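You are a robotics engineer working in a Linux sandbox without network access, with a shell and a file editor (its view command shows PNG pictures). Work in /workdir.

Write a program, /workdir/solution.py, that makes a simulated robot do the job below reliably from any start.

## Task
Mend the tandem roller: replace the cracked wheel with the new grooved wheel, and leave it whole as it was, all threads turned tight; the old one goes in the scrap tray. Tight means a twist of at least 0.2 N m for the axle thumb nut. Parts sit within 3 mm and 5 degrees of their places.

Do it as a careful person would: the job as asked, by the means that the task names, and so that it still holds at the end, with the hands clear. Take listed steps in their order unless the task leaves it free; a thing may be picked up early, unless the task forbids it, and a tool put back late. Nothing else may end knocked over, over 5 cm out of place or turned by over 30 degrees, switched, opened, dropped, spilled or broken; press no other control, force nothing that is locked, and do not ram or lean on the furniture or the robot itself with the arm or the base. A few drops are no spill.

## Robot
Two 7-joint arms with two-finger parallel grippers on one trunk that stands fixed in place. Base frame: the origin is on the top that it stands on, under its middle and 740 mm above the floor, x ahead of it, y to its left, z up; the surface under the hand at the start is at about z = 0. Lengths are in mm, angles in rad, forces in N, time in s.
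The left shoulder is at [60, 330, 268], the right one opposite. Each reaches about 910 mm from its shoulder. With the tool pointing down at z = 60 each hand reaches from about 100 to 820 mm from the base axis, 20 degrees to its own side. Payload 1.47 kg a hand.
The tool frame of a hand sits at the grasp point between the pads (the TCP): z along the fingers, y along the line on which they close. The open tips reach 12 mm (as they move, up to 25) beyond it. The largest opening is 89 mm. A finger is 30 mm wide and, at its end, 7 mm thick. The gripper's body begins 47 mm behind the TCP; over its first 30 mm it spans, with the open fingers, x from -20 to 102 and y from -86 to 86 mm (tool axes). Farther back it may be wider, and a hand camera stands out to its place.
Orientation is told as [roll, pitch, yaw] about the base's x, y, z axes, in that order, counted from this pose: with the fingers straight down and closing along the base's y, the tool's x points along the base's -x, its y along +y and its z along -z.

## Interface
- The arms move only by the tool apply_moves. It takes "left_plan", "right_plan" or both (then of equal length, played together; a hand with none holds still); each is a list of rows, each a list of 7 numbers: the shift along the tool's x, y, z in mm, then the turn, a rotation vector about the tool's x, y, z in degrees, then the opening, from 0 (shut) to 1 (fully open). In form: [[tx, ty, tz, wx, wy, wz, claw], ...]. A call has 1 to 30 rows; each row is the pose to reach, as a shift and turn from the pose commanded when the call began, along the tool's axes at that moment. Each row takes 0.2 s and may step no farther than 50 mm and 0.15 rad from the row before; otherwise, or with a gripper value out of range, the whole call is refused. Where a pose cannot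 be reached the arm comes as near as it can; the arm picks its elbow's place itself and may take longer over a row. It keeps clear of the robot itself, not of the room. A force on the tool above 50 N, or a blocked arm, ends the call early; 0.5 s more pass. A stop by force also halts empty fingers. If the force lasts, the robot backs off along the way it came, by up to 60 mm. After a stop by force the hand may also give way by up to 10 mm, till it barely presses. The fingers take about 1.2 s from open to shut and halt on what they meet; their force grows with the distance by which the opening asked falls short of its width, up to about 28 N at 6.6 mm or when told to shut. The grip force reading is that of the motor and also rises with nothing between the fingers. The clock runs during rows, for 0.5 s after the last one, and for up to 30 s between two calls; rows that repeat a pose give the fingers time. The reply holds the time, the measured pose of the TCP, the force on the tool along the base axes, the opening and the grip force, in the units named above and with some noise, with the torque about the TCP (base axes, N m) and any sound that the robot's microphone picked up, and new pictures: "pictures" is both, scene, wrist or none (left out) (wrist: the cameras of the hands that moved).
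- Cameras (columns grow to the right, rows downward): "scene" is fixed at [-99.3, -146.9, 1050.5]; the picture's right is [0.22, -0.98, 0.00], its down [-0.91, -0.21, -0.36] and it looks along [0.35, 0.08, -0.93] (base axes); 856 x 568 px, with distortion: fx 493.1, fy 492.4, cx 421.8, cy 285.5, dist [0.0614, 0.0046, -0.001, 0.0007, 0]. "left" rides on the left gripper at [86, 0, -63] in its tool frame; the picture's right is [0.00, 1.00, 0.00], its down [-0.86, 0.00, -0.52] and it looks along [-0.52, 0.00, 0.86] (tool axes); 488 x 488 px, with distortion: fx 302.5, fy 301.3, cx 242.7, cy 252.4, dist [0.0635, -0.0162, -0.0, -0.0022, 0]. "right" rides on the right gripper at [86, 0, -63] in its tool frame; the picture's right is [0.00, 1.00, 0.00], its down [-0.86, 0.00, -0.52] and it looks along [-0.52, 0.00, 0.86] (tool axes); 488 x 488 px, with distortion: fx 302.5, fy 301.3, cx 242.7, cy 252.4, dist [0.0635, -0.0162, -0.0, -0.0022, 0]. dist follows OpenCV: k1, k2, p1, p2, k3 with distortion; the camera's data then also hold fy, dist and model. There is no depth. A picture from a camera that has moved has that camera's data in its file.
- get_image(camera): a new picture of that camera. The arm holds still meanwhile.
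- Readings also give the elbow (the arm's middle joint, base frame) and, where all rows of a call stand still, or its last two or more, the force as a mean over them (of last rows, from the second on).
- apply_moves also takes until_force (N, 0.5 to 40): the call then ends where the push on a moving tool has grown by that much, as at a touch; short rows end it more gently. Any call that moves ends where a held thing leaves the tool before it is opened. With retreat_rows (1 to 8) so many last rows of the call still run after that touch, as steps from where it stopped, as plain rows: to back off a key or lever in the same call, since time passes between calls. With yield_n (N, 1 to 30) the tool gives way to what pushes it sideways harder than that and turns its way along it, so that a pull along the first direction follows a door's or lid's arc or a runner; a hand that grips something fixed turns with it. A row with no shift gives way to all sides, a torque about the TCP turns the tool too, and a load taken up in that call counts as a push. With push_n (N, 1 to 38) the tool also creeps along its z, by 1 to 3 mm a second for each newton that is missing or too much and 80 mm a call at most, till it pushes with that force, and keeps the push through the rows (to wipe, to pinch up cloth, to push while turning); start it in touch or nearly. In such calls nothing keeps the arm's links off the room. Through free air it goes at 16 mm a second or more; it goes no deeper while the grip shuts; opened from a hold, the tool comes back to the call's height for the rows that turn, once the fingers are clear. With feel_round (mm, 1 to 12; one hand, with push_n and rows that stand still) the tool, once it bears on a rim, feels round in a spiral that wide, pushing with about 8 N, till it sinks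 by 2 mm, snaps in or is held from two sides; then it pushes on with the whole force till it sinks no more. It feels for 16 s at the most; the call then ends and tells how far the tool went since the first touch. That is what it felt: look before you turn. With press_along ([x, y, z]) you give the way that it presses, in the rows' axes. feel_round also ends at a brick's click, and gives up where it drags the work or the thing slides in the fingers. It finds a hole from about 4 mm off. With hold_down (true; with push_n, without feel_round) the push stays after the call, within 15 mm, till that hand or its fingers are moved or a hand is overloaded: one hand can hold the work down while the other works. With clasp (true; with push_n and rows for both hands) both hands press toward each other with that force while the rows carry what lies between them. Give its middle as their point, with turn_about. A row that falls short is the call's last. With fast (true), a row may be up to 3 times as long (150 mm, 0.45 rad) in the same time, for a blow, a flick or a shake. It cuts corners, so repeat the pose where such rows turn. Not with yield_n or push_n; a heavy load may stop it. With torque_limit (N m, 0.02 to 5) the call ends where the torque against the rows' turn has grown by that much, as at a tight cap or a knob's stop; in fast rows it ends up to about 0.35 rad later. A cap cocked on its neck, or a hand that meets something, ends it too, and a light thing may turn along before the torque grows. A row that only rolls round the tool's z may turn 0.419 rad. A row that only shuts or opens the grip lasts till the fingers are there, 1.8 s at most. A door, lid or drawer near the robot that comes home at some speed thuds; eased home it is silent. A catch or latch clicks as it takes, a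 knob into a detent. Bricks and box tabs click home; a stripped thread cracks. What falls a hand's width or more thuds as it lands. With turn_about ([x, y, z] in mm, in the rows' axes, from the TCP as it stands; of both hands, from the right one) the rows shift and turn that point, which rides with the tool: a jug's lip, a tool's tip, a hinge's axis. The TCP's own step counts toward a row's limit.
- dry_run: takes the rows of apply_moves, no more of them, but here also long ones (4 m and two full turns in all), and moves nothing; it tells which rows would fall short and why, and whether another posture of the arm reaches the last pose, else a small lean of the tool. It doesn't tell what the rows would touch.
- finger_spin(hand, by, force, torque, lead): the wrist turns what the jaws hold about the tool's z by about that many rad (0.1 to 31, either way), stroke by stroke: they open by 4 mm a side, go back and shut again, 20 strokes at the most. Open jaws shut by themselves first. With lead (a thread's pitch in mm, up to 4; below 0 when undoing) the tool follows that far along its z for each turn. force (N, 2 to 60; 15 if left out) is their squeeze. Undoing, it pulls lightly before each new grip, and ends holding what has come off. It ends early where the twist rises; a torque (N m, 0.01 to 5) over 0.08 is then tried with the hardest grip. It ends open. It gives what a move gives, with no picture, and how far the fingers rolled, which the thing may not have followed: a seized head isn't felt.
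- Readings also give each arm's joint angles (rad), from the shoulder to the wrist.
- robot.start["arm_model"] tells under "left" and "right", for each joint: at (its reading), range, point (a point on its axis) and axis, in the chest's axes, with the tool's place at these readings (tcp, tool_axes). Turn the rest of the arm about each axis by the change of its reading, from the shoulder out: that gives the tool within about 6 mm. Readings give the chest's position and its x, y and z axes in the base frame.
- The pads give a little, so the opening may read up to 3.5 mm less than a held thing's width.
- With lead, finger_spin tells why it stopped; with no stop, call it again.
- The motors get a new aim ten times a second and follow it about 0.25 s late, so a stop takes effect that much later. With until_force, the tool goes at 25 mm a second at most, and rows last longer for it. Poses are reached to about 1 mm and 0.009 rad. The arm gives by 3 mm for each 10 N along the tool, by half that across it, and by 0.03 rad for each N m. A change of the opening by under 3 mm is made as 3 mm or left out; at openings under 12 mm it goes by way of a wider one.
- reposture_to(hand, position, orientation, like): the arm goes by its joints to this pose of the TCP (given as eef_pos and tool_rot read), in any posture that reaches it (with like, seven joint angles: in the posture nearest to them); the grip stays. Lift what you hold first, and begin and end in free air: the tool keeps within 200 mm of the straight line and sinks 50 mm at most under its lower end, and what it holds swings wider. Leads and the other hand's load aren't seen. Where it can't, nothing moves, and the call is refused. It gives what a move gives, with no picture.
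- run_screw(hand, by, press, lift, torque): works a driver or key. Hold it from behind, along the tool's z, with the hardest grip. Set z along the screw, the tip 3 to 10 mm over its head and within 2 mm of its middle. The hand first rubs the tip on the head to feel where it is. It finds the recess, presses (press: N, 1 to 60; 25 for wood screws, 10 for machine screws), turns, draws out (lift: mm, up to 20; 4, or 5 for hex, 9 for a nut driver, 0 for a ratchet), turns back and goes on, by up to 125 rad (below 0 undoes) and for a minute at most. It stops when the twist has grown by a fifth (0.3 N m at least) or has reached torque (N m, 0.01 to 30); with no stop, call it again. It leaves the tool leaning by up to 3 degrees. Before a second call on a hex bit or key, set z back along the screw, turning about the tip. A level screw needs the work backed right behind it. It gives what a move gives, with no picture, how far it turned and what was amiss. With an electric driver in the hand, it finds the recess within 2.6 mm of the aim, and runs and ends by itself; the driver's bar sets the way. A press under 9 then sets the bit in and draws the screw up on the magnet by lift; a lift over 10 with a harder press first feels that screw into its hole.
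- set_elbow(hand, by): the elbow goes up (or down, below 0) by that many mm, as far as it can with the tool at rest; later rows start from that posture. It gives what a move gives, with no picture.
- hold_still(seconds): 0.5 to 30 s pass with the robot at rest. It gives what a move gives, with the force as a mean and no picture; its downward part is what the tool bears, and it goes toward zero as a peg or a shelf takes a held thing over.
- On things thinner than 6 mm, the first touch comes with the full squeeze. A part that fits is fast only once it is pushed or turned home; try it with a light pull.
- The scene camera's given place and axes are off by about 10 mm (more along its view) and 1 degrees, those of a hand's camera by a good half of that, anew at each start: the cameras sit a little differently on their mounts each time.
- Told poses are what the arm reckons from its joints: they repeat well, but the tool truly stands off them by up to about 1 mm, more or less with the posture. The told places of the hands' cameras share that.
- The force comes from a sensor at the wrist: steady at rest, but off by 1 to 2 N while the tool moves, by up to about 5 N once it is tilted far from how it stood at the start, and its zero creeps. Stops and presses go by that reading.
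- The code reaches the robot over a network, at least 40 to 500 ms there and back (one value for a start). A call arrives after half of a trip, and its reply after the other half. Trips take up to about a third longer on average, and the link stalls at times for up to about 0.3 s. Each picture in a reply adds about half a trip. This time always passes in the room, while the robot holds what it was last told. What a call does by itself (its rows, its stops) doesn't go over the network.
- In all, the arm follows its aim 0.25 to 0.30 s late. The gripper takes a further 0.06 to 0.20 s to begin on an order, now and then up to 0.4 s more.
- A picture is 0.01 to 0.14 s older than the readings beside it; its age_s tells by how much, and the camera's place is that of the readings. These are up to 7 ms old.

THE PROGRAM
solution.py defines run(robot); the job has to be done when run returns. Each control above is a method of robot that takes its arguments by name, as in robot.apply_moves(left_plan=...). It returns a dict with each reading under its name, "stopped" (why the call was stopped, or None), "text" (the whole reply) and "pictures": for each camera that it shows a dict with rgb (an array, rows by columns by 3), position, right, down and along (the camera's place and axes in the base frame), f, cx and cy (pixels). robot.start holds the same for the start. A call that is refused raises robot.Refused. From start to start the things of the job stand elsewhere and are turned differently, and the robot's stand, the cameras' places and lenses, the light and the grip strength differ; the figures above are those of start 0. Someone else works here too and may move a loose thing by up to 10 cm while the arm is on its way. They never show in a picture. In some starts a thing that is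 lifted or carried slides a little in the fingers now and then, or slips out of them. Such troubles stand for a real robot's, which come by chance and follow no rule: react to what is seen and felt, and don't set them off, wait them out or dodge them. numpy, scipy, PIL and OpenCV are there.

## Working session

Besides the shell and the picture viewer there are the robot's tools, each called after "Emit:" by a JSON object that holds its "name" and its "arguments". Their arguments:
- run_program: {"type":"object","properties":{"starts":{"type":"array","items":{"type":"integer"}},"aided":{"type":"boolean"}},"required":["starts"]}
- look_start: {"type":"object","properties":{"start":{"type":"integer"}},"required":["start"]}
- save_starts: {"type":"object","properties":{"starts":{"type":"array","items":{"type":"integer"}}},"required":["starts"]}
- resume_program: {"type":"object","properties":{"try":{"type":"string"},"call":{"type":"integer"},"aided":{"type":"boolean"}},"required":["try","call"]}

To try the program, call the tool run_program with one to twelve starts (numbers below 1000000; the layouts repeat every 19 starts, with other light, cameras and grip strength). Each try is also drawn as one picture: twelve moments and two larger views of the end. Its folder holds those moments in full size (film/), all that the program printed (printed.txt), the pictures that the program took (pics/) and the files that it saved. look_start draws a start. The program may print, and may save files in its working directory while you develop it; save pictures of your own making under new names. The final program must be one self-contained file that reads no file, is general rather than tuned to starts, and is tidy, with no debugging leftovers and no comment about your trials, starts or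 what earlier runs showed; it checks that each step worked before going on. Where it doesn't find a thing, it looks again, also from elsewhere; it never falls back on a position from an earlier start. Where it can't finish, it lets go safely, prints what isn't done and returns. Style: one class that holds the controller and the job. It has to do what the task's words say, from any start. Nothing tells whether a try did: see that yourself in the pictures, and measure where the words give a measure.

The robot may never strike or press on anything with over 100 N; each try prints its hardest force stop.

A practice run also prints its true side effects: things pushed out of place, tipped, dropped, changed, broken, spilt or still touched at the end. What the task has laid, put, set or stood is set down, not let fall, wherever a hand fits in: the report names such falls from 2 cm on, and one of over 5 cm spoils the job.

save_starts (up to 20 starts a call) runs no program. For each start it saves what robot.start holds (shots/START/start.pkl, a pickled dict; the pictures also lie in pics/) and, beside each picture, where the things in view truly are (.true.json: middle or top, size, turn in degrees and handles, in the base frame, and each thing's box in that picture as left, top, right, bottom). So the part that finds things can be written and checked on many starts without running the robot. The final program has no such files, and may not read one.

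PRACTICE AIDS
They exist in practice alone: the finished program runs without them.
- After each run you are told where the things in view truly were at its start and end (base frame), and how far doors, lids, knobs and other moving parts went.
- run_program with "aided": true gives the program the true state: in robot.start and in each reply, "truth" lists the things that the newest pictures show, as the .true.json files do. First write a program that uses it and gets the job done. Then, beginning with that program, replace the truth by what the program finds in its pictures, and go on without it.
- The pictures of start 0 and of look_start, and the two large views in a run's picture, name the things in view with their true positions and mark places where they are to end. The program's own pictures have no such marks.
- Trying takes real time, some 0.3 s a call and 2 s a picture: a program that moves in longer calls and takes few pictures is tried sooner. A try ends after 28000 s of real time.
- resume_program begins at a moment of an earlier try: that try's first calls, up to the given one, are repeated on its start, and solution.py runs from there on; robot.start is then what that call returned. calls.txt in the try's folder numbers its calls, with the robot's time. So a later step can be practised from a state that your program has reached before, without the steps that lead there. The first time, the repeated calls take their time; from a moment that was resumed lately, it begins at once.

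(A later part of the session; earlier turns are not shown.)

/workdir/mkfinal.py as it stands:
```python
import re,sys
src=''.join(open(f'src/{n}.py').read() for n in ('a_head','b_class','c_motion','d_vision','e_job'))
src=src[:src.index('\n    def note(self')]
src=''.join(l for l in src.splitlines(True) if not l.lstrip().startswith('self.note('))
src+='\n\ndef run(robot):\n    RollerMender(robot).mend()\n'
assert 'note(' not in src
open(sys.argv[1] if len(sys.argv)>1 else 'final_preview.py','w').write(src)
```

```bash
cd /workdir && sed -n 1,440p src/e_job.py
```

```text
    # ------------------------------------------------------------------ finding things

    def panorama(self):
        """Pictures all round from where the hand is."""
        views = []
        for roll in (140, 70, 0, -70, -140):
            self.roll(roll - self.roll_at(self.here()))
            views.append(self.look())
        return views

    def survey(self):
        """Find the roller, the leaflet, the tray and the new wheel, and choose the arm."""
        views = [self.view('scene', self.robot.start['pictures']['scene'])]
        for hand in HANDS:
            self.hand = hand
            self.get_ready()
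        bench = self.grid(pose(400, 0), 720, 6)
        for shift in ((0, 0), (-140, 110), (90, 150)):
            views.append(self.look('scene'))
            for hand, inward in zip(HANDS, (-1, 1)):
                self.hand = hand
                self.travel(pose(shift[0], inward * shift[1]) @ self.home())
                views += self.panorama()
                self.travel(self.home())
            found = [self.agreed([self.roller_sightings(view, bench) for view in views]),
                     self.agreed([self.sightings(view, TRAY, self.grid(pose(400, 0), 720, 12), 10)
                                  for view in views]),
                     self.agreed([self.sightings(view, NEW_WHEEL, bench, 6) for view in views])]
            if all(found):
                break
        else:
            raise RuntimeError('the roller, the tray or the new wheel is nowhere to be seen')
        self.overview = views
        self.roller, self.tray, wheel = (places[0] for places in found)
        self.leaflet = self.find_leaflet(views)
        self.new_wheel = self.add_part('new wheel', NEW_WHEEL, wheel, 'bench')

        def effort(hand):
            lean = sum(abs(self.least_lean(self.roller @ pose(x), hand)) for x in (-50, 50))
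            return lean, self.polar(self.roller, hand)[0]
        self.main_hand, self.hand = sorted(HANDS, key=effort)
        self.use(self.main_hand)

    def measure_roller(self):
        """Look at the nuts from all round: that places the studs and the camera on its hand."""
        views = self.views_all_round(self.roller)
        roller = self.calibrate(views, self.roller, NUT, pose([-STUD_X, STUD_X], 0, NUT_Z))
        if roller is None:
            raise RuntimeError('the nuts of the roller cannot be made out')
        self.roller = max((roller, roller @ pose(yaw=180)), key=lambda frame: sum(
            self.outline_match(view, COVER, frame @ pose(0, COVER_Y, COVER_Z), 3, 'bench')[0]
            for view in views))
        self.leaflet = self.find_leaflet(self.overview + views[1::2])

    def views_all_round(self, frame):
        """Close pictures of a place from many sides and heights."""
        self.opening[self.hand] = 75
        bearing = self.polar(frame)[1]
        views = []
        for roll, high, aside in ((140, 0, 0), (105, 1, 25), (70, 0, -15), (35, 1, -25), (0, 0, 0),
                                  (-35, 1, 25), (-70, 0, 15), (-105, 1, -25), (-140, 0, 0)):
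            for z in (190, 150, 118) if high else (118,):
                goal = pose(*frame[:2, 3], z, bearing + roll) @ pose(-10, aside)
                if self.clearance(goal, 75) >= 14 and self.route(goal):
                    self.travel(goal)
                    views.append(self.look())
                    break
        return views

    def marks_in(self, view, frame, shape, seats, spread):
        """For each part seated in a frame that shows well: its seat and the pixel of its top."""
        def rough(poses):
            return sum(self.outline_match(view, shape, poses @ seat, margin)
                       for seat in seats for margin in (3, 9))
        near, _ = self.refine(rough, frame, [spread, spread, 0, 0, 0, spread / 2])
        fits = [self.sharpen(view, shape, near @ seat, [1, 1, 0, 0, 0, 0]) for seat in seats]
        return [(seat, self.project(view, raised(seen, shape.height)[:3, 3]))
                for seat, (seen, match) in zip(seats, fits) if match > 0.5]

    def calibrate(self, views, frame, shape, seats):
        """Fit the camera's place to parts seated in a frame; give the true frame, or None."""
        def misses(guess, frame, marks):
            top = frame @ pose(*guess[6:8], shape.height, guess[8])
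            pixels = [self.project(view, (top @ seat)[:3, 3], motion(guess[:6])) - pixel
                      for view, seat, pixel in marks]
            return np.append(np.ravel(pixels) / 0.5, guess[:6] / [5, 5, 10, 0.6, 0.6, 0.6])
        for spread in (8, 1.5):
            marks = [(view, *mark) for view in views
                     for mark in self.marks_in(view, frame, shape, seats, spread)]
            if len(marks) <= 2 * len(seats):
                return None
            best = least_squares(misses, np.zeros(9), loss='soft_l1', f_scale=1.5,
                                 args=(frame, marks))
            self.note('calibrate', len(marks), best.x, np.std(best.fun[:-6]) * 0.5)
            self.mount[self.hand] = motion(best.x[:6])
            frame = frame @ pose(*best.x[6:8], 0, best.x[8])
        return frame

    def facing_out(self, frame, yaws):
        """The yaws, those first that turn the camera away from the nearest part of the robot."""
        x, y = min((frame[:2, 3] - column for column in self.columns), key=norm)
        return sorted(yaws, key=lambda yaw: abs(wrap(yaw - np.degrees(np.arctan2(y, x)))))

    def hand_poses(self, frame, height, yaws=None, lean_too=False):
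        """Hand poses this high over a place: upright where the arm allows, else leaning."""
        bearing = self.polar(frame)[1]
        least = self.least_lean(frame)
        groups = []
        if abs(least) < 3:
            any_yaw = bearing + np.arange(-135, 136, 15)
            groups.append(pose(*raised(frame, height)[:3, 3],
                               self.facing_out(frame, any_yaw if yaws is None else yaws)))
        if lean_too:
            side = 1 if self.polar(frame)[0] > np.mean(REACH) else -1
            yaws = [bearing] if yaws is None else yaws
            upright = pose(*frame[:3, 3], self.facing_out(frame, yaws))
            for extra in (3, 7, 12, 18):
                groups.append([self.outward(place, least + side * extra) @ pose(z=height)
                               for place in upright])
        return groups

    def choose(self, groups, opening, but=None, back=60, least_room=1):
        """The roomiest pose of the first group that has one which the arm can get down to."""
        for group in groups:
            rooms = self.clearance(group, opening, but)
            if but is not None:                 # nothing else may come between the fingers
                rooms *= self.overlap(group, but.shape.width, 1, but) <= 0
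            for index in np.argsort(-rooms, kind='stable'):
                goal = group[index]
                if rooms[index] >= least_room and self.route(
                        raised(goal, back), raised(goal, back / 2), goal):
                    return goal
        return None

    def recognise(self, view, shape, near, radius, others=()):
        """The pose of a thing that lies flat on the bench, or None."""
        step = 8 if len(shape.yaws) > 1 else 4
        ground = None if shape is TRAY else 'bench'     # nothing else is red
        for _, frame in self.sightings(view, shape, self.grid(near, radius, step), step, ground):
            if all(apart(frame, other) > 20 for other in (*others, self.roller @ pose(y=COVER_Y))):
                turn = 3 if len(shape.yaws) > 1 else 0
                frames = [frame, frame @ pose(yaw=180)] if shape is COVER else [frame]
                fits = [self.sharpen(view, shape, start, [4, 4, 0, 0, 0, turn], ground)
                        for start in frames]
                frame, match = max(fits, key=lambda fit: self.rim_match(view, shape.top, fit[0])[0])
                self.note('recognise', shape.colour, frame, match)
                if match > (0.35 if shape is TRAY else 0.55):
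                    return frame
        return None

    def views_round(self, near, height):
        """Pictures of a place from three sides, as far as the arm allows."""
        opening = self.opening[self.hand] = 0 if self.load else FULL_OPENING
        radius, bearing = self.polar(near)
        spot = pose(*self.shoulder[self.hand], 0, bearing) @ pose(np.clip(radius, 230, 660))
        way = 1 if self.roll_at(self.here()) > 0 else -1
        views = []
        for rolls in ((115, 75), (0, 30, -30), (-115, -75)):
            places = [pose(*spot[:2, 3], height + up, bearing + way * roll) @ pose(back)
                      for up, back in ((0, 0), (0, -45), (130, 0)) for roll in rolls]
            goal = self.choose([[place] for place in places], opening, back=0, least_room=14)
            if goal is not None:
                self.travel(goal)
                views.append(self.look())
        return views

    def likes_of(self, part):
        """Where the other parts of the same shape are."""
        return [other.pose for other in self.parts
                if other.shape is part.shape and other is not part]

    def spot(self, views, part, near, radius):
        """The best match of a part in these pictures, whichever way up, and its pose."""
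        if len(views) < 2:
            return 0, near
        shape = part.shape
        step = max(shape.width / 7, radius / 60)
        middles = self.grid(near, radius, step)[:, None] @ pose(z=np.arange(5, 58, step))
        middles = middles.reshape(-1, 4, 4)

        def tint(reach):
            return np.mean([self.sample(view, shape.colour, middles, circle(reach, 6)[0])
                            for view in views], (0, 2))
        core = tint(3 if shape is COVER else shape.width / 4)
        likely = np.argsort(0.6 * tint(0.9 * shape.width) - core)
        middles = middles[likely[core[likely] > (0.65 if shape is COVER else 0.45)][:3000]]
        if not len(middles):
            return 0, near
        match, frame = self.fit_any_way_up(views, shape, middles, self.likes_of(part))
        self.note('spot', shape.colour, frame, match, len(middles))
        return match, frame

    def locate(self, part):
        """Look for a lost part from ever higher up, then from close by; note how it lies."""
        near, fits = part.pose, []
        for height in (135, 250, 420):
            match, frame = self.spot(self.views_round(near, height), part, near, 1.2 * height)
            if match > 0.55 and (height > 135 or apart(frame, near) > 55):
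                fits.append((match - 0.3, frame))
                match, frame = self.spot(self.views_round(frame, 135), part, frame, 45)
            fits.append((match, frame))
            match, frame = max(fits, key=lambda fit: fit[0])
            if match > 0.9:
                break
        shape = part.shape
        if match < (0.5 if shape is COVER else 0.65):
            raise RuntimeError('it is nowhere to be seen')
        if shape is not NUT and tilt_of(frame) > 90:
            frame = frame @ pose(z=shape.height) @ pitched(180)
        x, y, z = (inv(self.tray) @ frame @ pose(z=shape.height / 2))[:3, 3]
        askew = abs(wrap(yaw_of(frame) - yaw_of(part.seat))) if shape is COVER else 0
        part.pose, part.place = frame, 'astray'
        if shape is OLD_WHEEL and abs(x) < 55 and abs(y) < 40 and z < 31:
            part.place = 'tray'
        elif apart(frame, part.seat) < 3.5 and max(tilt_of(frame), 3 * askew) < 15:
            part.pose = raised(part.seat, max(frame[2, 3] - part.seat[2, 3], 0))
            part.place = 'roller'
        elif tilt_of(frame) < 9 and placed(frame, shape.body)[:, 2].max() < shape.height + 4.2:
            part.pose = pose(*frame[:2, 3], 0, yaw_of(frame))
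        self.note('located', part.place, part.pose)

    def find_cracked_wheel(self):
        """Which of the two wheels is the browned one."""
        yaws = yaw_of(self.roller) + np.array([-90, 90, -45, 45, 135, -135])
        for yaw in self.facing_out(self.roller, yaws):
            goal = self.choose([[pose(*self.roller[:2, 3], 112, yaw)]], 60, back=0)
            if goal is not None:
                self.travel(goal)
                view = self.look()
                tops = self.roller @ pose([-STUD_X, STUD_X], 0, WHEEL_Z + OLD_WHEEL.height)
                brown, white = (self.sample(view, colour, tops, circle(19)[0]).mean(1)
                                for colour in ('brown', 'white'))
                self.note('wheels', brown, white)
                worn = brown - white
                if abs(worn[0] - worn[1]) > 0.6:
                    return np.argmax(worn)
        raise RuntimeError('it is not clear which wheel is cracked')

    # ------------------------------------------------------------------ taking and laying

    def grasp_yaws(self, shape, frame, on_roller):
        """The hand's yaws for a part: across the cover, and along the roller for what is in it."""
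        if shape is COVER:
            return yaw_of(frame) + self.cover_yaws
        if on_roller and shape is not NUT:
            return yaw_of(self.roller) + np.array([-90, 90])
        return None

    def hand_for(self, frame, wanted, lean):
        """The wanted hand if it gets to a place with this lean, else the one that leans least."""
        return min(HANDS, key=lambda hand: (max(abs(self.least_lean(frame, hand)), lean),
                                            hand != wanted))

    def square_grasp(self, part):
        """The hand's pose for taking a part that lies level, or None; sets the opening."""
        shape, on_roller = part.shape, part.place == 'roller'
        yaws = self.grasp_yaws(shape, part.pose, on_roller)
        groups = self.hand_poses(part.pose, shape.grasp, yaws,
                                 lean_too=not on_roller and shape is not COVER)
        hull = self.hull(shape.width)
        groups = [[raised(goal, max(1.5 - placed(goal, hull)[:, 2].min(), 0)) for goal in group]
                  for group in groups]
        for spare in (13,) if on_roller else (28, 12):
            self.opening[self.hand] = shape.width + spare
            goal = self.choose(groups, shape.width + spare, part, least_room=1 if on_roller else 4)
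            if goal is not None:
                return goal
        return None

    def odd_grasp(self, part):
        """The hand's pose for a part that lies tilted or hemmed in, or None; sets the opening."""
        shape, frame, band = part.shape, part.pose, part.shape.band
        body = placed(frame, shape.body)
        if shape is COVER and tilt_of(frame) > 50 and abs(frame[2, 1]) > 0.7:   # by its faces
            frame = frame @ motion([0, 0, shape.height / 2, -90 * np.sign(frame[2, 1]), 0, 0])
            band = (7, shape.width / 2)
        axis, band = frame[:3, 2], placed(frame, np.outer(band, [0, 0, 1]))
        heading = np.degrees(np.arctan2(axis[1], axis[0]))
        yaws = (yaw_of(frame) + np.array([0, 180]) if shape is COVER
                else heading + np.arange(0, 360, 15))
        options = []
        for tip, yaw in product({0, min(20, tilt_of(frame)), min(40, tilt_of(frame))}, yaws):
            toward = yaw if axis[2] < -0.98 else heading
            turned = pose(*band.mean(0), toward) @ pitched(-tip) @ pose(yaw=yaw - toward)
            up = axis @ turned[:3, :3]
            askew = np.degrees(np.arcsin(min(abs(up[1]), 1)))
            if shape is COVER and askew > 14:
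                continue
            left_over = abs(levelling(up) - np.clip(levelling(up), *PITCH_RANGE))
            cost = askew + 0.3 * left_over + 0.1 * tip + 12 * (not self.wrist_is_free(turned))
            width = np.ptp(body @ turned[:3, 1])
            for spare, margin, penalty in ((14, 4.5, 0), (7, 2.5, 14), (5, 1, 30)):
                shifts = np.array([3, -3, 9, -9] + [25, -25, 45, -45] * (shape is COVER))
                goals = turned @ pose(shifts, 0, tip_depth(width) - 5)
                hull = np.vstack([self.hull(width), self.hull(width + spare)])
                rise = self.rise_needed(goals, hull, margin, part)
                for shift, goal, by in zip(shifts, goals, np.maximum(rise + 1.5, 0)):
                    goal = raised(goal, by)
                    held = placed(inv(goal), band)[:, 2].max() + tip_depth(width)
                    tried = sum(np.allclose(goal[:3, :3], miss[:3, :3], atol=0.3)
                                and apart(goal, miss) < 10 for miss in part.misses)
                    if held > 2.5 and width + spare < FULL_OPENING:
                        extra = penalty + 0.3 * abs(shift - 3) + 0.5 * by + 25 * tried
                        options.append((cost + extra, width + spare, [goal]))
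        path = self.cheapest(options)
        return path[0] if path else None

    def cheapest(self, options):
        """Of (cost, opening, path), the best path the arm can take, or None; sets the opening."""
        failed = []
        for _, opening, path in sorted(options, key=lambda option: option[0]):
            if not any(np.allclose(path[0][:3, :3], other[:3, :3]) for other in failed):
                self.opening[self.hand] = opening
                if self.route(raised(path[0], 60), raised(path[0], 30), *path):
                    self.note('odd', path, opening, _)
                    return path
                failed.append(path[0])
        return None

    def shove(self, part):
        """With shut fingers, push a part that cannot be gripped out toward the open bench."""
        body = placed(part.pose, part.shape.body)
        lanes = product(range(0, 360, 15), [0])
        if part.shape is COVER:
            lanes = product(range(0, 360, 90), (0, -22, 22, -60, 60, -72, 72))
        options = []
        for (side, aside), turn, length in product(lanes, (90, -90, 0, 180), (45, 22)):
            lane = pose(*body.mean(0)[:2], 0, yaw_of(part.pose) + side) @ pose(y=aside)
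            along, across, z = placed(inv(lane), body).T
            front, half_width = (11, 15) if turn % 180 else (15, 7)
            along = np.where(np.abs(across) < half_width, along, 99)
            top = z[along < along.min() + 8].max()
            tips = lane @ pose(along.min() - front + np.linspace(-6, length, 5), yaw=turn)
            path = np.array([self.outward(tip, self.least_lean(tips[0])) @ pose(z=tip_depth(0))
                             for tip in tips])
            rise = max(self.rise_needed(path, self.hull(0), 3, part).max() + 2, top - 10)
            way = lane[:3, 0]
            moved = body + np.multiply.outer((10, length / 2, length), way)[:, None]
            blocked = np.mean(self.depth_in(moved, 0.1, part) > 3)
            hemmed_in = np.mean(self.depth_in(moved[-1] * [1, 1, 0], 18, part) > 0)
            if along.min() < 99 and top - rise > 3 and blocked < 0.15:
                lean = abs(self.least_lean(pose(*moved[-1].mean(0))))
                cost = (90 * blocked + 30 * hemmed_in + lean
                        + 6 * sum(way @ earlier > 0.9 for earlier in part.shoves)
                        - min(top - rise, 7) - 0.2 * half_width - 0.1 * length)
                options.append((cost + self.random.uniform(0, 3), 0, raised(path, rise)))
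        path, part.place = self.cheapest(options), 'lost'
        if path is not None:
            shift = (path[-1] - path[0])[:3, 3]
            part.shoves.append(shift / norm(shift))
            self.travel(raised(path[0], 60))
            if not self.feel(path[0], 6, step=3):
                self.feel(path[-1], 7)
                self.feel(pose(*-8 * part.shoves[-1]) @ self.here(), 7)

    def approach(self, part):
        """Hover over a part and see just where it is; give the hand's pose for the grasp."""
        shape = part.shape
        for _ in range(4):
            level = part.place == 'roller' or part.pose[2, 3] == 0
            if level and self.hand not in self.mount:
                self.calibrate(self.views_all_round(part.pose), part.pose, shape, [pose()])
            goal = self.square_grasp(part) if level else None
            if goal is None and part.place != 'roller':
                part.place = 'astray'
                goal = self.odd_grasp(part) if len(part.misses) < 2 else None
                if goal is None:
                    self.shove(part)
                    part.misses = []
            if goal is None:
                raise RuntimeError('the hand cannot get at it')
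            self.travel(raised(goal, 60))
            if part.place == 'astray':
                return goal
            view, expected = self.look(), part.pose
            if part.place == 'roller':
                turn = 0.5 if shape is COVER else 0
                seen, match = self.sharpen(view, shape, expected, [1, 1, 0, 0, 0, turn])
                self.note('on roller', shape.colour, seen, match)
                if match < 0.4 or apart(seen, expected) > 4:
                    return goal
            else:
                seen = self.recognise(view, shape, expected, 130, self.likes_of(part))
                if seen is None:
                    break
            turn = wrap(yaw_of(seen) - yaw_of(expected)) if shape is COVER else 0
            part.pose = pose(*seen[:2, 3], expected[2, 3], yaw_of(expected) + turn)
            if apart(part.pose, expected) < 15 and abs(turn) < 8:
                return part.pose @ inv(expected) @ goal
        part.place = 'lost'
        raise RuntimeError('it is not where it was')

    def close_on(self, part):
        """Shut the fingers and check by their opening that the part is between them."""
        least, most = part.shape.width - 4.5, part.shape.width + 4.5
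        if part.place == 'astray':              # it may shift in the fingers, but not flip over
            least, most = max(self.opening[self.hand] - 32, 5), 80
        self.jaws(0)
        self.grip_width = self.reading('width')
        if not least < self.grip_width < most:
            part.place = 'lost'
            raise RuntimeError('the fingers did not close on it')

    def take(self, part):
        """Pick a part up from where it is; a nut on its stud is undone first."""
        goal = self.approach(part)
        part.misses.append(goal)
        self.settle(raised(goal, 50 if part.place == 'astray' else part.shape.height + 8))
        empty = self.reading('force')[2]
        if self.feel(goal, 6, step=4):
            part.place = 'lost'
            raise RuntimeError('the fingers met something on the way down')
        self.settle(goal)
        if part.shape is NUT and part.place == 'roller':
            self.undo(part)
        else:
            self.close_on(part)
        self.load, self.grip = part, inv(self.here()) @ part.pose
        if part.shape is not COVER:
            self.grip[:3, :3] = pitched(-levelling(self.grip[:3, 2]))[:3, :3]
        self.grip[1, 3] = 0
        if part.shape is COVER and part.place == 'roller':
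            self.cover_yaws = np.round([-yaw_of(self.grip) / 180]) * 180
        lowest = placed(part.pose, part.shape.body)[:, 2].min()
        rise = max(STUD_TOP + 8 - lowest, 5) if part.place != 'bench' else 20
        self.sure = part.place != 'astray' or part.pose[2, 3] == 0
        part.place = 'hand'
        self.note('hold', part)
        start = self.here()
        if self.feel(raised(start, rise), 9, step=3) or empty - self.reading('force')[2] > 3.3:
            self.feel(start, 5)
            self.let_go(part, 'lost')
            raise RuntimeError('it does not lift freely')
        part.misses, part.shoves = [], []

    def let_go(self, part, place, spare=12):
        part.place, self.load = place, None
        self.jaws(min(max(self.grip_width, part.shape.width) + spare, FULL_OPENING))
        self.follow(self.line(raised(self.here(), 45)))
```

```bash
cd /workdir && sed -n 441,870p src/e_job.py
```

```text
    def held_squarely(self):
        """Whether the part lies level and in the middle of the fingers."""
        offset = self.grip[:3, 3] + [0, 0, self.load.shape.grasp]
        return self.sure and tilt_of(self.grip) < 2.5 and norm(offset) < 3

    def bench_places(self, part, hands):
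        """Free places on the bench that these hands reach, those with a short, clear way first."""
        step, half = 5, 100
        x, y = (np.mgrid[-half:half + 1, -half:half + 1] * step + self.roller[:2, 3, None, None])
        cells = pose(x.ravel(), y.ravel())
        votes = sum(np.max([self.sample(view, 'bench', cells, np.zeros((1, 3))) > 0.5
                            for view in self.overview if view.camera == camera], 0)
                    for camera in ('scene', *HANDS))
        bare = cv2.medianBlur(np.uint8(votes.reshape(x.shape) >= 2), 3)
        room = step * cv2.distanceTransform(np.pad(bare, 1), cv2.DIST_L2, 5)[1:-1, 1:-1]
        places = self.grid(self.roller, 400, 20)
        if part.shape is COVER:
            places = np.concatenate([places @ pose(yaw=yaw_of(self.roller) + turn)
                                     for turn in (0, 90)])
        spots = placed(places, np.outer((-60, 0, 60) if part.shape is COVER else (0,), (1, 0, 0)))
        index = np.rint((spots[..., :2] - self.roller[:2, 3]) / step).astype(int) + half
        good = room[index[..., 0], index[..., 1]].min(1) > 55
        for hand in hands:
            radius = norm(places[:, :2, 3] - self.shoulder[hand], axis=1)
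            good &= (radius > REACH[0] + 20) & (radius < REACH[1] - 50)
            good &= places[:, 0, 3] > self.shoulder[hand][0]
        for column in self.columns:
            good &= norm(spots[..., :2] - column, axis=-1).min(1) > 215
        for taken in self.taken:
            good &= apart(places, taken) > 100
        cost = apart(places, self.roller) + 0.3 * apart(places, self.here())
        beside = inv(self.roller) @ places
        along, across = beside[:, :2, 3].T
        cost += np.abs(along - (inv(self.roller) @ part.seat)[0, 3])    # go straight off the roller
        if part.shape is COVER:
            cost += np.abs(along) + 60 * np.abs(beside[:, 1, 0]) + 40 * (across > 0)
        elif part.shape is NUT:                                         # leave the cover its place
            cost += 200 * ((np.abs(along) < 135) & (np.abs(across) < 195))
        halfway = spots[..., :2] + (self.roller - places)[:, None, :2, 3] / 2
        for other in self.parts:
            if other is not part and other.place == 'bench':
                good &= norm(spots[..., :2] - other.pose[:2, 3], axis=-1).min(1) > 75
                cost += 3 * np.maximum(65 - norm(halfway - other.pose[:2, 3], axis=-1).min(1), 0)
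        return places[good][np.argsort(cost[good])]

    def lay(self, part, goal, place, spare=12):
        """Lower the part in the hand until it rests, and let go."""
        self.travel(raised(goal, 45))
        self.feel(raised(goal, 12), 4, step=4)
        rests = self.feel(raised(goal, -10), 4) and self.here()[2, 3] < goal[2, 3] + 11
        if self.sure and not rests:
            self.sure = False
            self.taken.append(goal)
            raise RuntimeError('it does not come to rest where it should')
        rest = self.here() @ self.grip
        part.pose = pose(*rest[:2, 3], TRAY_FLOOR if place == 'tray' else 0, yaw_of(rest))
        self.let_go(part, place if self.sure else 'lost', spare)

    def park(self, part, for_hand=None):
        """Set the part in the hand down on a free place on the bench, as level as may be."""
        opening = min(part.shape.width + 22, FULL_OPENING)
        level = pitched(np.clip(levelling(self.grip[:3, 2]), *PITCH_RANGE))
        if abs(self.grip[1, 2]) > 0.7:          # held by its faces: lean it, and it settles flat
            level = motion([0, 0, 0, 35 * np.sign(self.grip[1, 2]), 0, 0])
        level = pose(*-(level @ self.grip)[:2, 3]) @ level
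        level = raised(level, -placed(level, self.hull(self.grip_width))[:, 2].min())
        yaws = np.arange(0, 360, 180 if part.shape is COVER else 30)
        again = pose(yaw=self.cover_yaws[0] + yaw_of(self.grip) if part.shape is COVER else 0)
        tried = []
        for place in self.bench_places(part, {self.hand, for_hand or self.hand}):
            if len(tried) > 40 or any(apart(place, other) < 35 for other in tried):
                continue
            goals = [goal for goal in place @ pose(yaw=yaws) @ level if self.wrist_is_free(goal)
                     and max(abs(self.roll_at(goal)), abs(self.roll_at(goal @ again))) < 120]
            if goals:
                goals = [goal for goal, depth in zip(goals, self.overlap(goals, opening, 25))
                         if depth <= 0]
            if goals:
                goals.sort(key=lambda goal: abs(self.roll_at(goal) - self.roll_at(self.here())))
                goal = self.choose([goals[:3]], opening, back=45)
                if goal is not None:
                    return self.lay(part, goal, 'bench')
                tried.append(place)
        raise RuntimeError('there is no free place on the bench')

    def view_tray(self):
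        """Hover over the tray and see where it stands now."""
        for _ in range(4):
            goal = self.choose(self.hand_poses(self.tray, 128, lean_too=True)
                               + self.hand_poses(self.tray, 105), self.opening[self.hand], back=0)
            if goal is None:
                raise RuntimeError('the hand cannot get over the tray')
            self.travel(goal)
            view = self.look()
            seen = self.recognise(view, TRAY, self.tray, 130)
            if seen is not None and apart(seen, self.tray) < 25:
                self.tray = seen
                return view
            for height in (200, 380):
                for view in self.views_round(self.tray, height) if seen is None else ():
                    seen = self.recognise(view, TRAY, self.tray, height) if seen is None else seen
            if seen is None:
                raise RuntimeError('the tray is nowhere to be seen')
            self.tray = seen
        raise RuntimeError('the tray is not found at rest')

    def leave_roller(self):
        """Move straight off the open roller, so as to carry nothing along over it."""
        hand = inv(self.roller) @ self.here()
        if abs(hand[0, 3]) < 80 and abs(hand[1, 3]) < 30:
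            sides = self.roller @ pose(y=[-75, 100]) @ hand
            goal = self.choose([[side] for side in sides if self.wrist_is_free(side)],
                               self.grip_width, back=0, least_room=8)
            if goal is not None:
                self.travel(goal)

    def scrap(self, wheel):
        """Lay the wheel in the hand into the tray and see that it lies there."""
        self.leave_roller()
        self.view_tray()
        yaws = yaw_of(self.tray) + np.array([90, -90, 0, 180])
        inward = pose(*self.shoulder[self.hand])
        places = sorted(self.tray @ pose([0, -12, 12], 0, TRAY_FLOOR), key=lambda place: (
            round(abs(self.least_lean(place))), apart(place, self.tray), apart(place, inward)))
        groups = [[goal @ pose(*-self.grip[:2, 3]) for goal in group] for place in places[:2]
                  for group in self.hand_poses(place, -self.grip[2, 3], yaws, lean_too=True)]
        hull = self.hull(wheel.shape.width)
        groups = [[raised(goal, TRAY_FLOOR - placed(goal, hull)[:, 2].min()) for goal in group]
                  for group in groups]
        goal = self.choose(groups, wheel.shape.width + 6, back=45, least_room=4)
        if goal is None:
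            raise RuntimeError('the hand cannot get into the tray')
        self.lay(wheel, goal, 'tray', spare=6)
        self.check_scrapped(wheel)

    def check_scrapped(self, wheel):
        """Look into the tray for the wheel."""
        view = self.view_tray()
        found = self.sightings(view, OLD_WHEEL, self.grid(self.tray, 50, 4, TRAY_FLOOR), 4, None)
        self.note('scrapped', found[:1])
        if not found or found[0][0] < 0.4:
            wheel.place = 'lost'
            raise RuntimeError('it does not lie in the tray')
        wheel.pose = found[0][1]

    # ------------------------------------------------------------------ threads

    def roll_range(self, nut):
        """How far the hand can roll either way where it is."""
        start, now = self.here(), self.roll_at(self.here())
        ends = []
        for way in (-1, 1):
            turns = way * np.arange(0, WRIST_LIMIT - way * now + 1, 10.0)
            poses = start @ pose(yaw=turns)
            blocked = self.overlap(poses, NUT.width + 13, 14, nut) > 0
            short = self.first_short(poses)
            count = min(np.argmax(blocked) if blocked.any() else len(turns),
                        len(turns) if short is None else short - 1)
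            ends.append(now + turns[max(count - 1, 0)])
        if ends[1] - ends[0] < 50:
            raise RuntimeError('the hand has no room to turn')
        return ends

    def regrip(self, nut, roll):
        """Open, roll back and take the nut again, squarely on its axis."""
        if self.opening[self.hand] == 0:
            self.jaws(NUT.width + 11)
        self.roll(roll - self.roll_at(self.here()))
        self.settle(pose(*raised(nut.pose, NUT.grasp)[:3, 3], yaw_of(self.here())))
        self.close_on(nut)

    def stroke(self, nut, to_roll, **options):
        """Turn the nut, following its thread; tell whether the turn was stopped."""
        before = self.roll_at(self.here())
        stopped = self.roll(to_roll - before, LEAD * (to_roll - before) / 360, **options)
        climb = LEAD * (self.roll_at(self.here()) - before) / 360
        nut.pose[2, 3] = np.clip(nut.pose[2, 3] + climb, NUT_Z, THREAD_START)
        nut.turns += abs(climb) / LEAD
        return stopped

    def undo(self, nut):
        """Turn a nut until a light pull lifts it; it ends in the fingers."""
        low, high = self.roll_range(nut)
        nut.turns = 0
        while nut.turns < 12:
            self.regrip(nut, low)
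            if self.stroke(nut, high):
                raise RuntimeError('the hand met something while it turned the nut')
            start = self.here()
            if nut.pose[2, 3] > THREAD_START - 0.3 and not self.feel(raised(start, 6), 4, step=1):
                nut.pose = raised(nut.pose, self.here()[2, 3] - start[2, 3])
                return
        raise RuntimeError('the nut does not come off')

    def tighten(self, nut):
        """Run a nut down from the start of its thread, and turn it tight."""
        low, high = self.roll_range(nut)
        nut.turns = 0
        if self.roll_at(self.here()) < low + 30:
            self.regrip(nut, high)
        while not self.stroke(nut, low, torque_limit=0.15,
                              step=23.5 if nut.pose[2, 3] > NUT_Z + 1.2 else 11):
            if nut.turns > THREAD_START - NUT_Z + 3:
                raise RuntimeError('the nut does not get tight')
            self.regrip(nut, high)
        self.note('ran down', nut.turns)
        if nut.turns < THREAD_START - NUT_Z - 1.5:
            raise RuntimeError('the nut jams on its thread')
        twist = self.turn_on(nut, low, high)
        if twist < 1.25 * TIGHT:
            twist = max(twist, self.turn_on(nut, low, high))
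        if twist < 1.05 * TIGHT:
            raise RuntimeError('the nut is not tight enough')
        nut.pose[2, 3] = NUT_Z

    def turn_on(self, nut, low, high):
        """Turn a seated nut on in small steps; give the greatest twist that it took."""
        self.jaws(NUT.width + 11)
        slack = self.reading('ft_torque')[2]
        self.regrip(nut, min(high, max(self.roll_at(self.here()), low + 130)))
        twist = 0
        for count in range(min(int((self.roll_at(self.here()) - low) / 5), 26)):
            self.roll(-5)
            twist = max(twist, self.reading('ft_torque')[2] - slack)
            if twist > 1.45 * TIGHT or (count > 14 and twist > 1.25 * TIGHT):
                break
        self.note('twist', twist, count)
        return twist

    # ------------------------------------------------------------------ putting on the studs

    def see_grip(self):
        """Check that the part lies in the fingers as it was taken; if it slid, set it down."""
        part, expected = self.load, self.here() @ self.grip
        view = self.look()
        seen, _ = self.sharpen(view, part.shape, expected, [2.5, 0.7, 0, 0, 0, 0])
        shift = (inv(self.here()) @ seen)[0, 3] - self.grip[0, 3]
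        match = self.rim_match(view, part.shape.top, seen)[0]
        self.note('grip', shift, match, _)
        if abs(shift) > 2.4 + part.doubts or match < 0.33 - 0.05 * part.doubts:
            part.doubts += 1
            self.sure = False
            raise RuntimeError('it slid in the fingers')
        self.grip[0, 3] += shift / 2

    def find_seat(self, goal, over):
        """Lower the hand gently here and there till it gets down; give the offset, or None."""
        places, gaps, gap = list(SEARCH), [], over - 7.5
        while places:
            aside = places.pop(0)
            self.settle(pose(*aside[:2], gap + 2.5) @ goal)
            self.feel(raised(self.here(), goal[2, 3] - 5 - self.here()[2, 3]), 7, step=2.5)
            gap = self.here()[2, 3] - goal[2, 3]
            self.note('gap', gap, aside)
            if gap < self.load.shape.on_seat:
                return aside
            if gap < min(gaps, default=0) - 1:      # on the chamfer: the hole is close by
                places = [*(aside + 0.8 * SEARCH[1:8]), *places]
            gaps.append(gap)
        self.settle(raised(goal, gap))
        caught = self.feel(raised(goal, over), 4, step=1)       # never lift the roller by it
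        return SEARCH[0] if caught else None

    def mount_part(self, part):
        """Put the part in the hand over its stud or studs, down to its seat."""
        seat = part.seat if part.shape is not NUT else pose(*part.seat[:2, 3], THREAD_START)
        yaws = self.grasp_yaws(part.shape, seat, True)
        if part.shape is COVER:
            yaws = [yaw_of(seat) - yaw_of(self.grip)]
        over = STUD_TOP + 10 - seat[2, 3]
        part.place = 'roller'
        goal = self.choose(self.hand_poses(seat, part.shape.grasp, yaws), part.shape.width + 12,
                           part, back=over)
        part.place = 'hand'
        if goal is None:
            self.sure = False
            raise RuntimeError('the hand cannot get to its seat')
        self.travel(raised(goal, over))
        self.see_grip()
        goal = goal @ pose(*-self.grip[:3, 3] - [0, 0, part.shape.grasp])
        aside = self.find_seat(goal, over)
        if aside is None:
            self.sure = False
            raise RuntimeError('it does not go down to its seat')
        part.pose = pose(*aside) @ seat
        if part.shape is NUT:
            part.place, self.load = 'roller', None
            self.tighten(part)
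        self.let_go(part, 'roller')

    # ------------------------------------------------------------------ the job

    def back_off(self):
        """After a mishap, free the hand and lift it clear."""
        if self.load is None and self.opening[self.hand] == 0:
            self.jaws(min(self.reading('width') + 12, FULL_OPENING))
        for _ in range(4):                      # a leaning hand may have to draw back to rise
            if tilt_of(self.here()) > 15 and self.first_short([raised(self.here(), 150)]) == 0:
                self.feel(self.here() @ pose(z=40), 15, step=4)
        if self.here()[2, 3] < 90:
            self.feel(raised(self.here(), 90 - self.here()[2, 3]), 15, step=4)

    def lies_free(self, part):
        """Whether a dropped part lies flat, within reach and out of the way."""
        return (part.place == 'astray' and part.pose[2, 3] == 0 and not self.least_lean(part.pose)
                and self.depth_in(placed(part.pose, part.shape.body), 40, part).max() <= 0)

    def step_with(self, part, deliver, lean):
        """Do the next thing that brings a part on; tell whether it has arrived."""
        hand = self.main_hand
        if deliver == self.scrap:
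            hand = self.hand_for(self.tray, hand, 2 * lean)
        if part.place == 'lost':
            self.locate(part)
            if deliver == self.park and self.lies_free(part):
                part.place = 'bench'
        elif part.place == 'tray' or (part.place == 'bench' and deliver == self.park):
            return True
        elif self.load is None:
            hand = hand if part.pose[2, 3] == 0 else self.main_hand
            self.use(hand if part.place == 'roller' else self.hand_for(part.pose, hand, lean))
            self.take(part)
        elif self.hand == hand and self.held_squarely():
            deliver(part)
            return True
        else:
            self.park(part, hand)
        return False

    def transfer(self, part, deliver):
        """Bring a part from wherever it is to where it belongs, trying again after mishaps."""
        troubles = []
        for _ in range(45):
            try:
                if self.step_with(part, deliver, lean=0 if troubles else 15):
                    return
            except RuntimeError as trouble:
                self.note('TROUBLE', part.name, str(trouble))
                troubles.append(str(trouble))
                if troubles.count(str(trouble)) > 9:
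                    break
                with suppress(RuntimeError):
                    self.back_off()
        reason = troubles[-1] if troubles else 'it does not lie level'
        raise RuntimeError(f'the {part.name}: {reason}')

    def add_part(self, name, shape, frame, place='roller'):
        """Keep track of a part; its place is roller, bench, tray, hand, astray or lost."""
        self.parts.append(SimpleNamespace(name=name, shape=shape, pose=frame.copy(), place=place,
                                          seat=frame, turns=0, doubts=0, misses=[], shoves=[]))
        return self.parts[-1]

    def open_roller(self):
        self.cover = self.add_part('cover', COVER, self.roller @ pose(0, COVER_Y, COVER_Z))
        self.nuts, self.spacers, self.wheels = (
            [self.add_part(name, shape, self.roller @ pose(x, 0, z)) for x in (-STUD_X, STUD_X)]
            for name, shape, z in (('thumb nut', NUT, NUT_Z), ('spacer', SPACER, SPACER_Z),
                                   ('wheel', NEW_WHEEL, WHEEL_Z)))
        for part in (*self.nuts, self.cover):
            self.transfer(part, self.park)

    def remove_cracked_wheel(self):
        self.stud = self.find_cracked_wheel()
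        wheel = self.wheels[self.stud]
        wheel.name, wheel.shape, self.new_wheel.seat = 'cracked wheel', OLD_WHEEL, wheel.seat
        self.transfer(self.spacers[self.stud], self.park)
        self.transfer(wheel, self.scrap)

    def fit_new_wheel(self):
        for part in (self.new_wheel, self.spacers[self.stud]):
            self.transfer(part, self.mount_part)

    def close_roller(self):
        for part in (self.cover, *self.nuts):
            self.transfer(part, self.mount_part)

    def inspect(self):
        """See from several sides that the cover and the nuts sit in their places."""
        views = self.views_round(self.roller, 150)
        self.travel(self.home())
        for part in (self.cover, *self.nuts):
            fits = [self.sharpen(view, part.shape, part.seat, [1, 1, 0, 0, 0, 0]) for view in views]
            self.note('inspect', part, [(apart(frame, part.seat), match) for frame, match in fits])
            good = sum(match > 0.4 and apart(frame, part.seat) < 3 for frame, match in fits)
            if good < max(len(views) / 2, 1):
                raise RuntimeError(f'the {part.name} is not seen in its place')

    def give_up(self):
        """Set down what the hand holds, and lift the hand clear."""
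        with suppress(RuntimeError):
            if self.load:
                self.park(self.load)
        with suppress(RuntimeError):
            if self.load:
                self.feel(raised(self.here(), -self.here()[2, 3]), 4)
                self.let_go(self.load, 'astray')
        with suppress(RuntimeError):
            self.back_off()

    def mend(self):
        steps = [('find the roller, the tray and the new wheel', self.survey),
                 ('measure the roller', self.measure_roller),
                 ('take off the nuts and the cover', self.open_roller),
                 ('lay the cracked wheel in the scrap tray', self.remove_cracked_wheel),
                 ('fit the new wheel and its spacer', self.fit_new_wheel),
                 ('put the cover on and turn the nuts tight', self.close_roller),
                 ('check the mended roller', self.inspect)]
        for index, (_, step) in enumerate(steps):
            try:
                step()
            except Exception as trouble:
                self.note('FAILED', trouble)
                left = '; '.join(name for name, _ in steps[index:])
                print(f'Stopped, {trouble}. Not done: {left}.')
                self.give_up()
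                return
        print('The roller is mended, and the cracked wheel lies in the scrap tray.')

    def note(self, *things):
        pass
```

```bash
cd /workdir && python3 mkfinal.py solution.py && python3 dev/lint.py solution.py; python3 -c "import solution; print(solution.run)"; wc -l solution.py; tail -32 solution.py; grep -n -i "note(\|open(\|pickle\|truth\|debug\|trial\|TODO\|print(" solution.py; cp solution.py /tmp/final_051.py; python3 -c "
for s in (400007,411119,422231,433343,444457,455561,466673,477791,488903,500009,511123,522239): print(s, s%19)"
```

```text
unused methods []
unused globals []
<function run at 0x7f1309800220>
1577 solution.py
        """Set down what the hand holds, and lift the hand clear."""
        with suppress(RuntimeError):
            if self.load:
                self.park(self.load)
        with suppress(RuntimeError):
            if self.load:
                self.feel(raised(self.here(), -self.here()[2, 3]), 4)
                self.let_go(self.load, 'astray')
        with suppress(RuntimeError):
            self.back_off()

    def mend(self):
        steps = [('find the roller, the tray and the new wheel', self.survey),
                 ('measure the roller', self.measure_roller),
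                 ('take off the nuts and the cover', self.open_roller),
                 ('lay the cracked wheel in the scrap tray', self.remove_cracked_wheel),
                 ('fit the new wheel and its spacer', self.fit_new_wheel),
                 ('put the cover on and turn the nuts tight', self.close_roller),
                 ('check the mended roller', self.inspect)]
        for index, (_, step) in enumerate(steps):
            try:
                step()
            except Exception as trouble:
                left = '; '.join(name for name, _ in steps[index:])
                print(f'Stopped, {trouble}. Not done: {left}.')
                self.give_up()
                return
        print('The roller is mended, and the cracked wheel lies in the scrap tray.')


def run(robot):
    RollerMender(robot).mend()
1570:                print(f'Stopped, {trouble}. Not done: {left}.')
1573:        print('The roller is mended, and the cracked wheel lies in the scrap tray.')
400007 0
411119 16
422231 13
433343 10
444457 9
455561 17
466673 14
477791 17
488903 14
500009 5
511123 4
522239 5
```

```bash
cd /workdir && cat dev/slips.py; cat dev/lint.py; ls runs | tail -15; ls runs/$(ls runs | tail -1)
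```

```text
import glob,re,sys,numpy as np
rows=[]
for d in sorted(glob.glob('runs/0[2-9][0-9]_start*')):
    if d[5:8] not in sys.argv[1:]: continue
    try: L=open(d+'/log.txt').read().split('\n')
    except: continue
    hold=None
    for i,l in enumerate(L):
        if '## hold' in l: hold=float(l.split()[1])
        if 'TROUBLE' in l and 'left the fingers' in l:
            name=l.split('TROUBLE ')[1].replace(' it left the fingers','')
            j=i-1
            while j>0 and not ('apply_' in L[j]): j-=1
            m=re.search(r'apply_ (\S+) ([lr]) \[(.*?)\]',L[j])
            t=float(L[j].split()[1])
            loc=next((x for x in L[i:] if '## located' in x),'').split('located')[-1]
            k=i+1; tr=0
            while k<len(L) and not ('## hold' in L[k]): tr+='TROUBLE' in L[k]; k+=1
            print(d[5:].replace('start',''),name[:7],'dt%.0f'%(t-hold),m.group(1).replace('follow<','').replace('travel<','t<')[:26],'['+m.group(3)+']',loc,'tr',tr)
import ast,builtins,sys
src=open(sys.argv[1] if len(sys.argv)>1 else '/workdir/solution.py').read(); t=ast.parse(src)
defs=set(dir(builtins))
for n in ast.walk(t):
    if isinstance(n,ast.Name) and isinstance(n.ctx,ast.Store): defs.add(n.id)
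    elif isinstance(n,(ast.FunctionDef,ast.ClassDef)): defs.add(n.name)
    elif isinstance(n,ast.arg): defs.add(n.arg)
    elif isinstance(n,ast.alias): defs.add((n.asname or n.name).split('.')[0])
    elif isinstance(n,ast.ExceptHandler) and n.name: defs.add(n.name)
for n in ast.walk(t):
    if isinstance(n,ast.Name) and n.id not in defs: print('undefined',n.id,n.lineno)
cls=[c for c in t.body if isinstance(c,ast.ClassDef) and c.name=='RollerMender'][0]
meth={f.name:f for f in cls.body if isinstance(f,ast.FunctionDef)}
attrs={n.attr for n in ast.walk(cls) if isinstance(n,ast.Attribute) and isinstance(n.ctx,ast.Store)}
used=set()
for n in ast.walk(t):
    if isinstance(n,ast.Attribute): used.add(n.attr)
for n in ast.walk(cls):
    if isinstance(n,ast.Attribute) and isinstance(n.value,ast.Name) and n.value.id=='self' and n.attr not in meth and n.attr not in attrs: print('no attr',n.attr,n.lineno)
    if isinstance(n,ast.Call) and isinstance(n.func,ast.Attribute) and isinstance(n.func.value,ast.Name) and n.func.value.id=='self' and n.func.attr in meth:
        f=meth[n.func.attr]; names=[a.arg for a in f.args.args if a.arg!='self']; need=len(names)-len(f.args.defaults)
        if any(isinstance(a,ast.Starred) for a in n.args): continue
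        given=set(names[:len(n.args)])|{k.arg for k in n.keywords}
        if (len(n.args)>len(names) and not f.args.vararg) or not set(names[:need])<=given or (not f.args.kwarg and not given-{None}<=set(names)): print('bad call',n.func.attr,n.lineno)
print('unused methods',[m for m in meth if m not in used and m!='__init__'])
names={n.id for n in ast.walk(t) if isinstance(n,ast.Name) and isinstance(n.ctx,ast.Load)}
print('unused globals',[n.id for s in t.body if isinstance(s,ast.Assign) for n in ast.walk(s) if isinstance(n,ast.Name) and isinstance(n.ctx,ast.Store) and n.id not in names]+[f.name for f in t.body if isinstance(f,ast.FunctionDef) and f.name not in names and f.name!='run'])
048_start98125
049_start1
049_start14
049_start2
050_start200013
050_start211111
050_start222223
050_start233339
050_start244445
050_start255557
050_start266663
050_start277789
050_start299993
050_start311117
050_start322229
calls.txt
film
film.png
log.txt
meta.pkl
pics
printed.txt
solution.py
```

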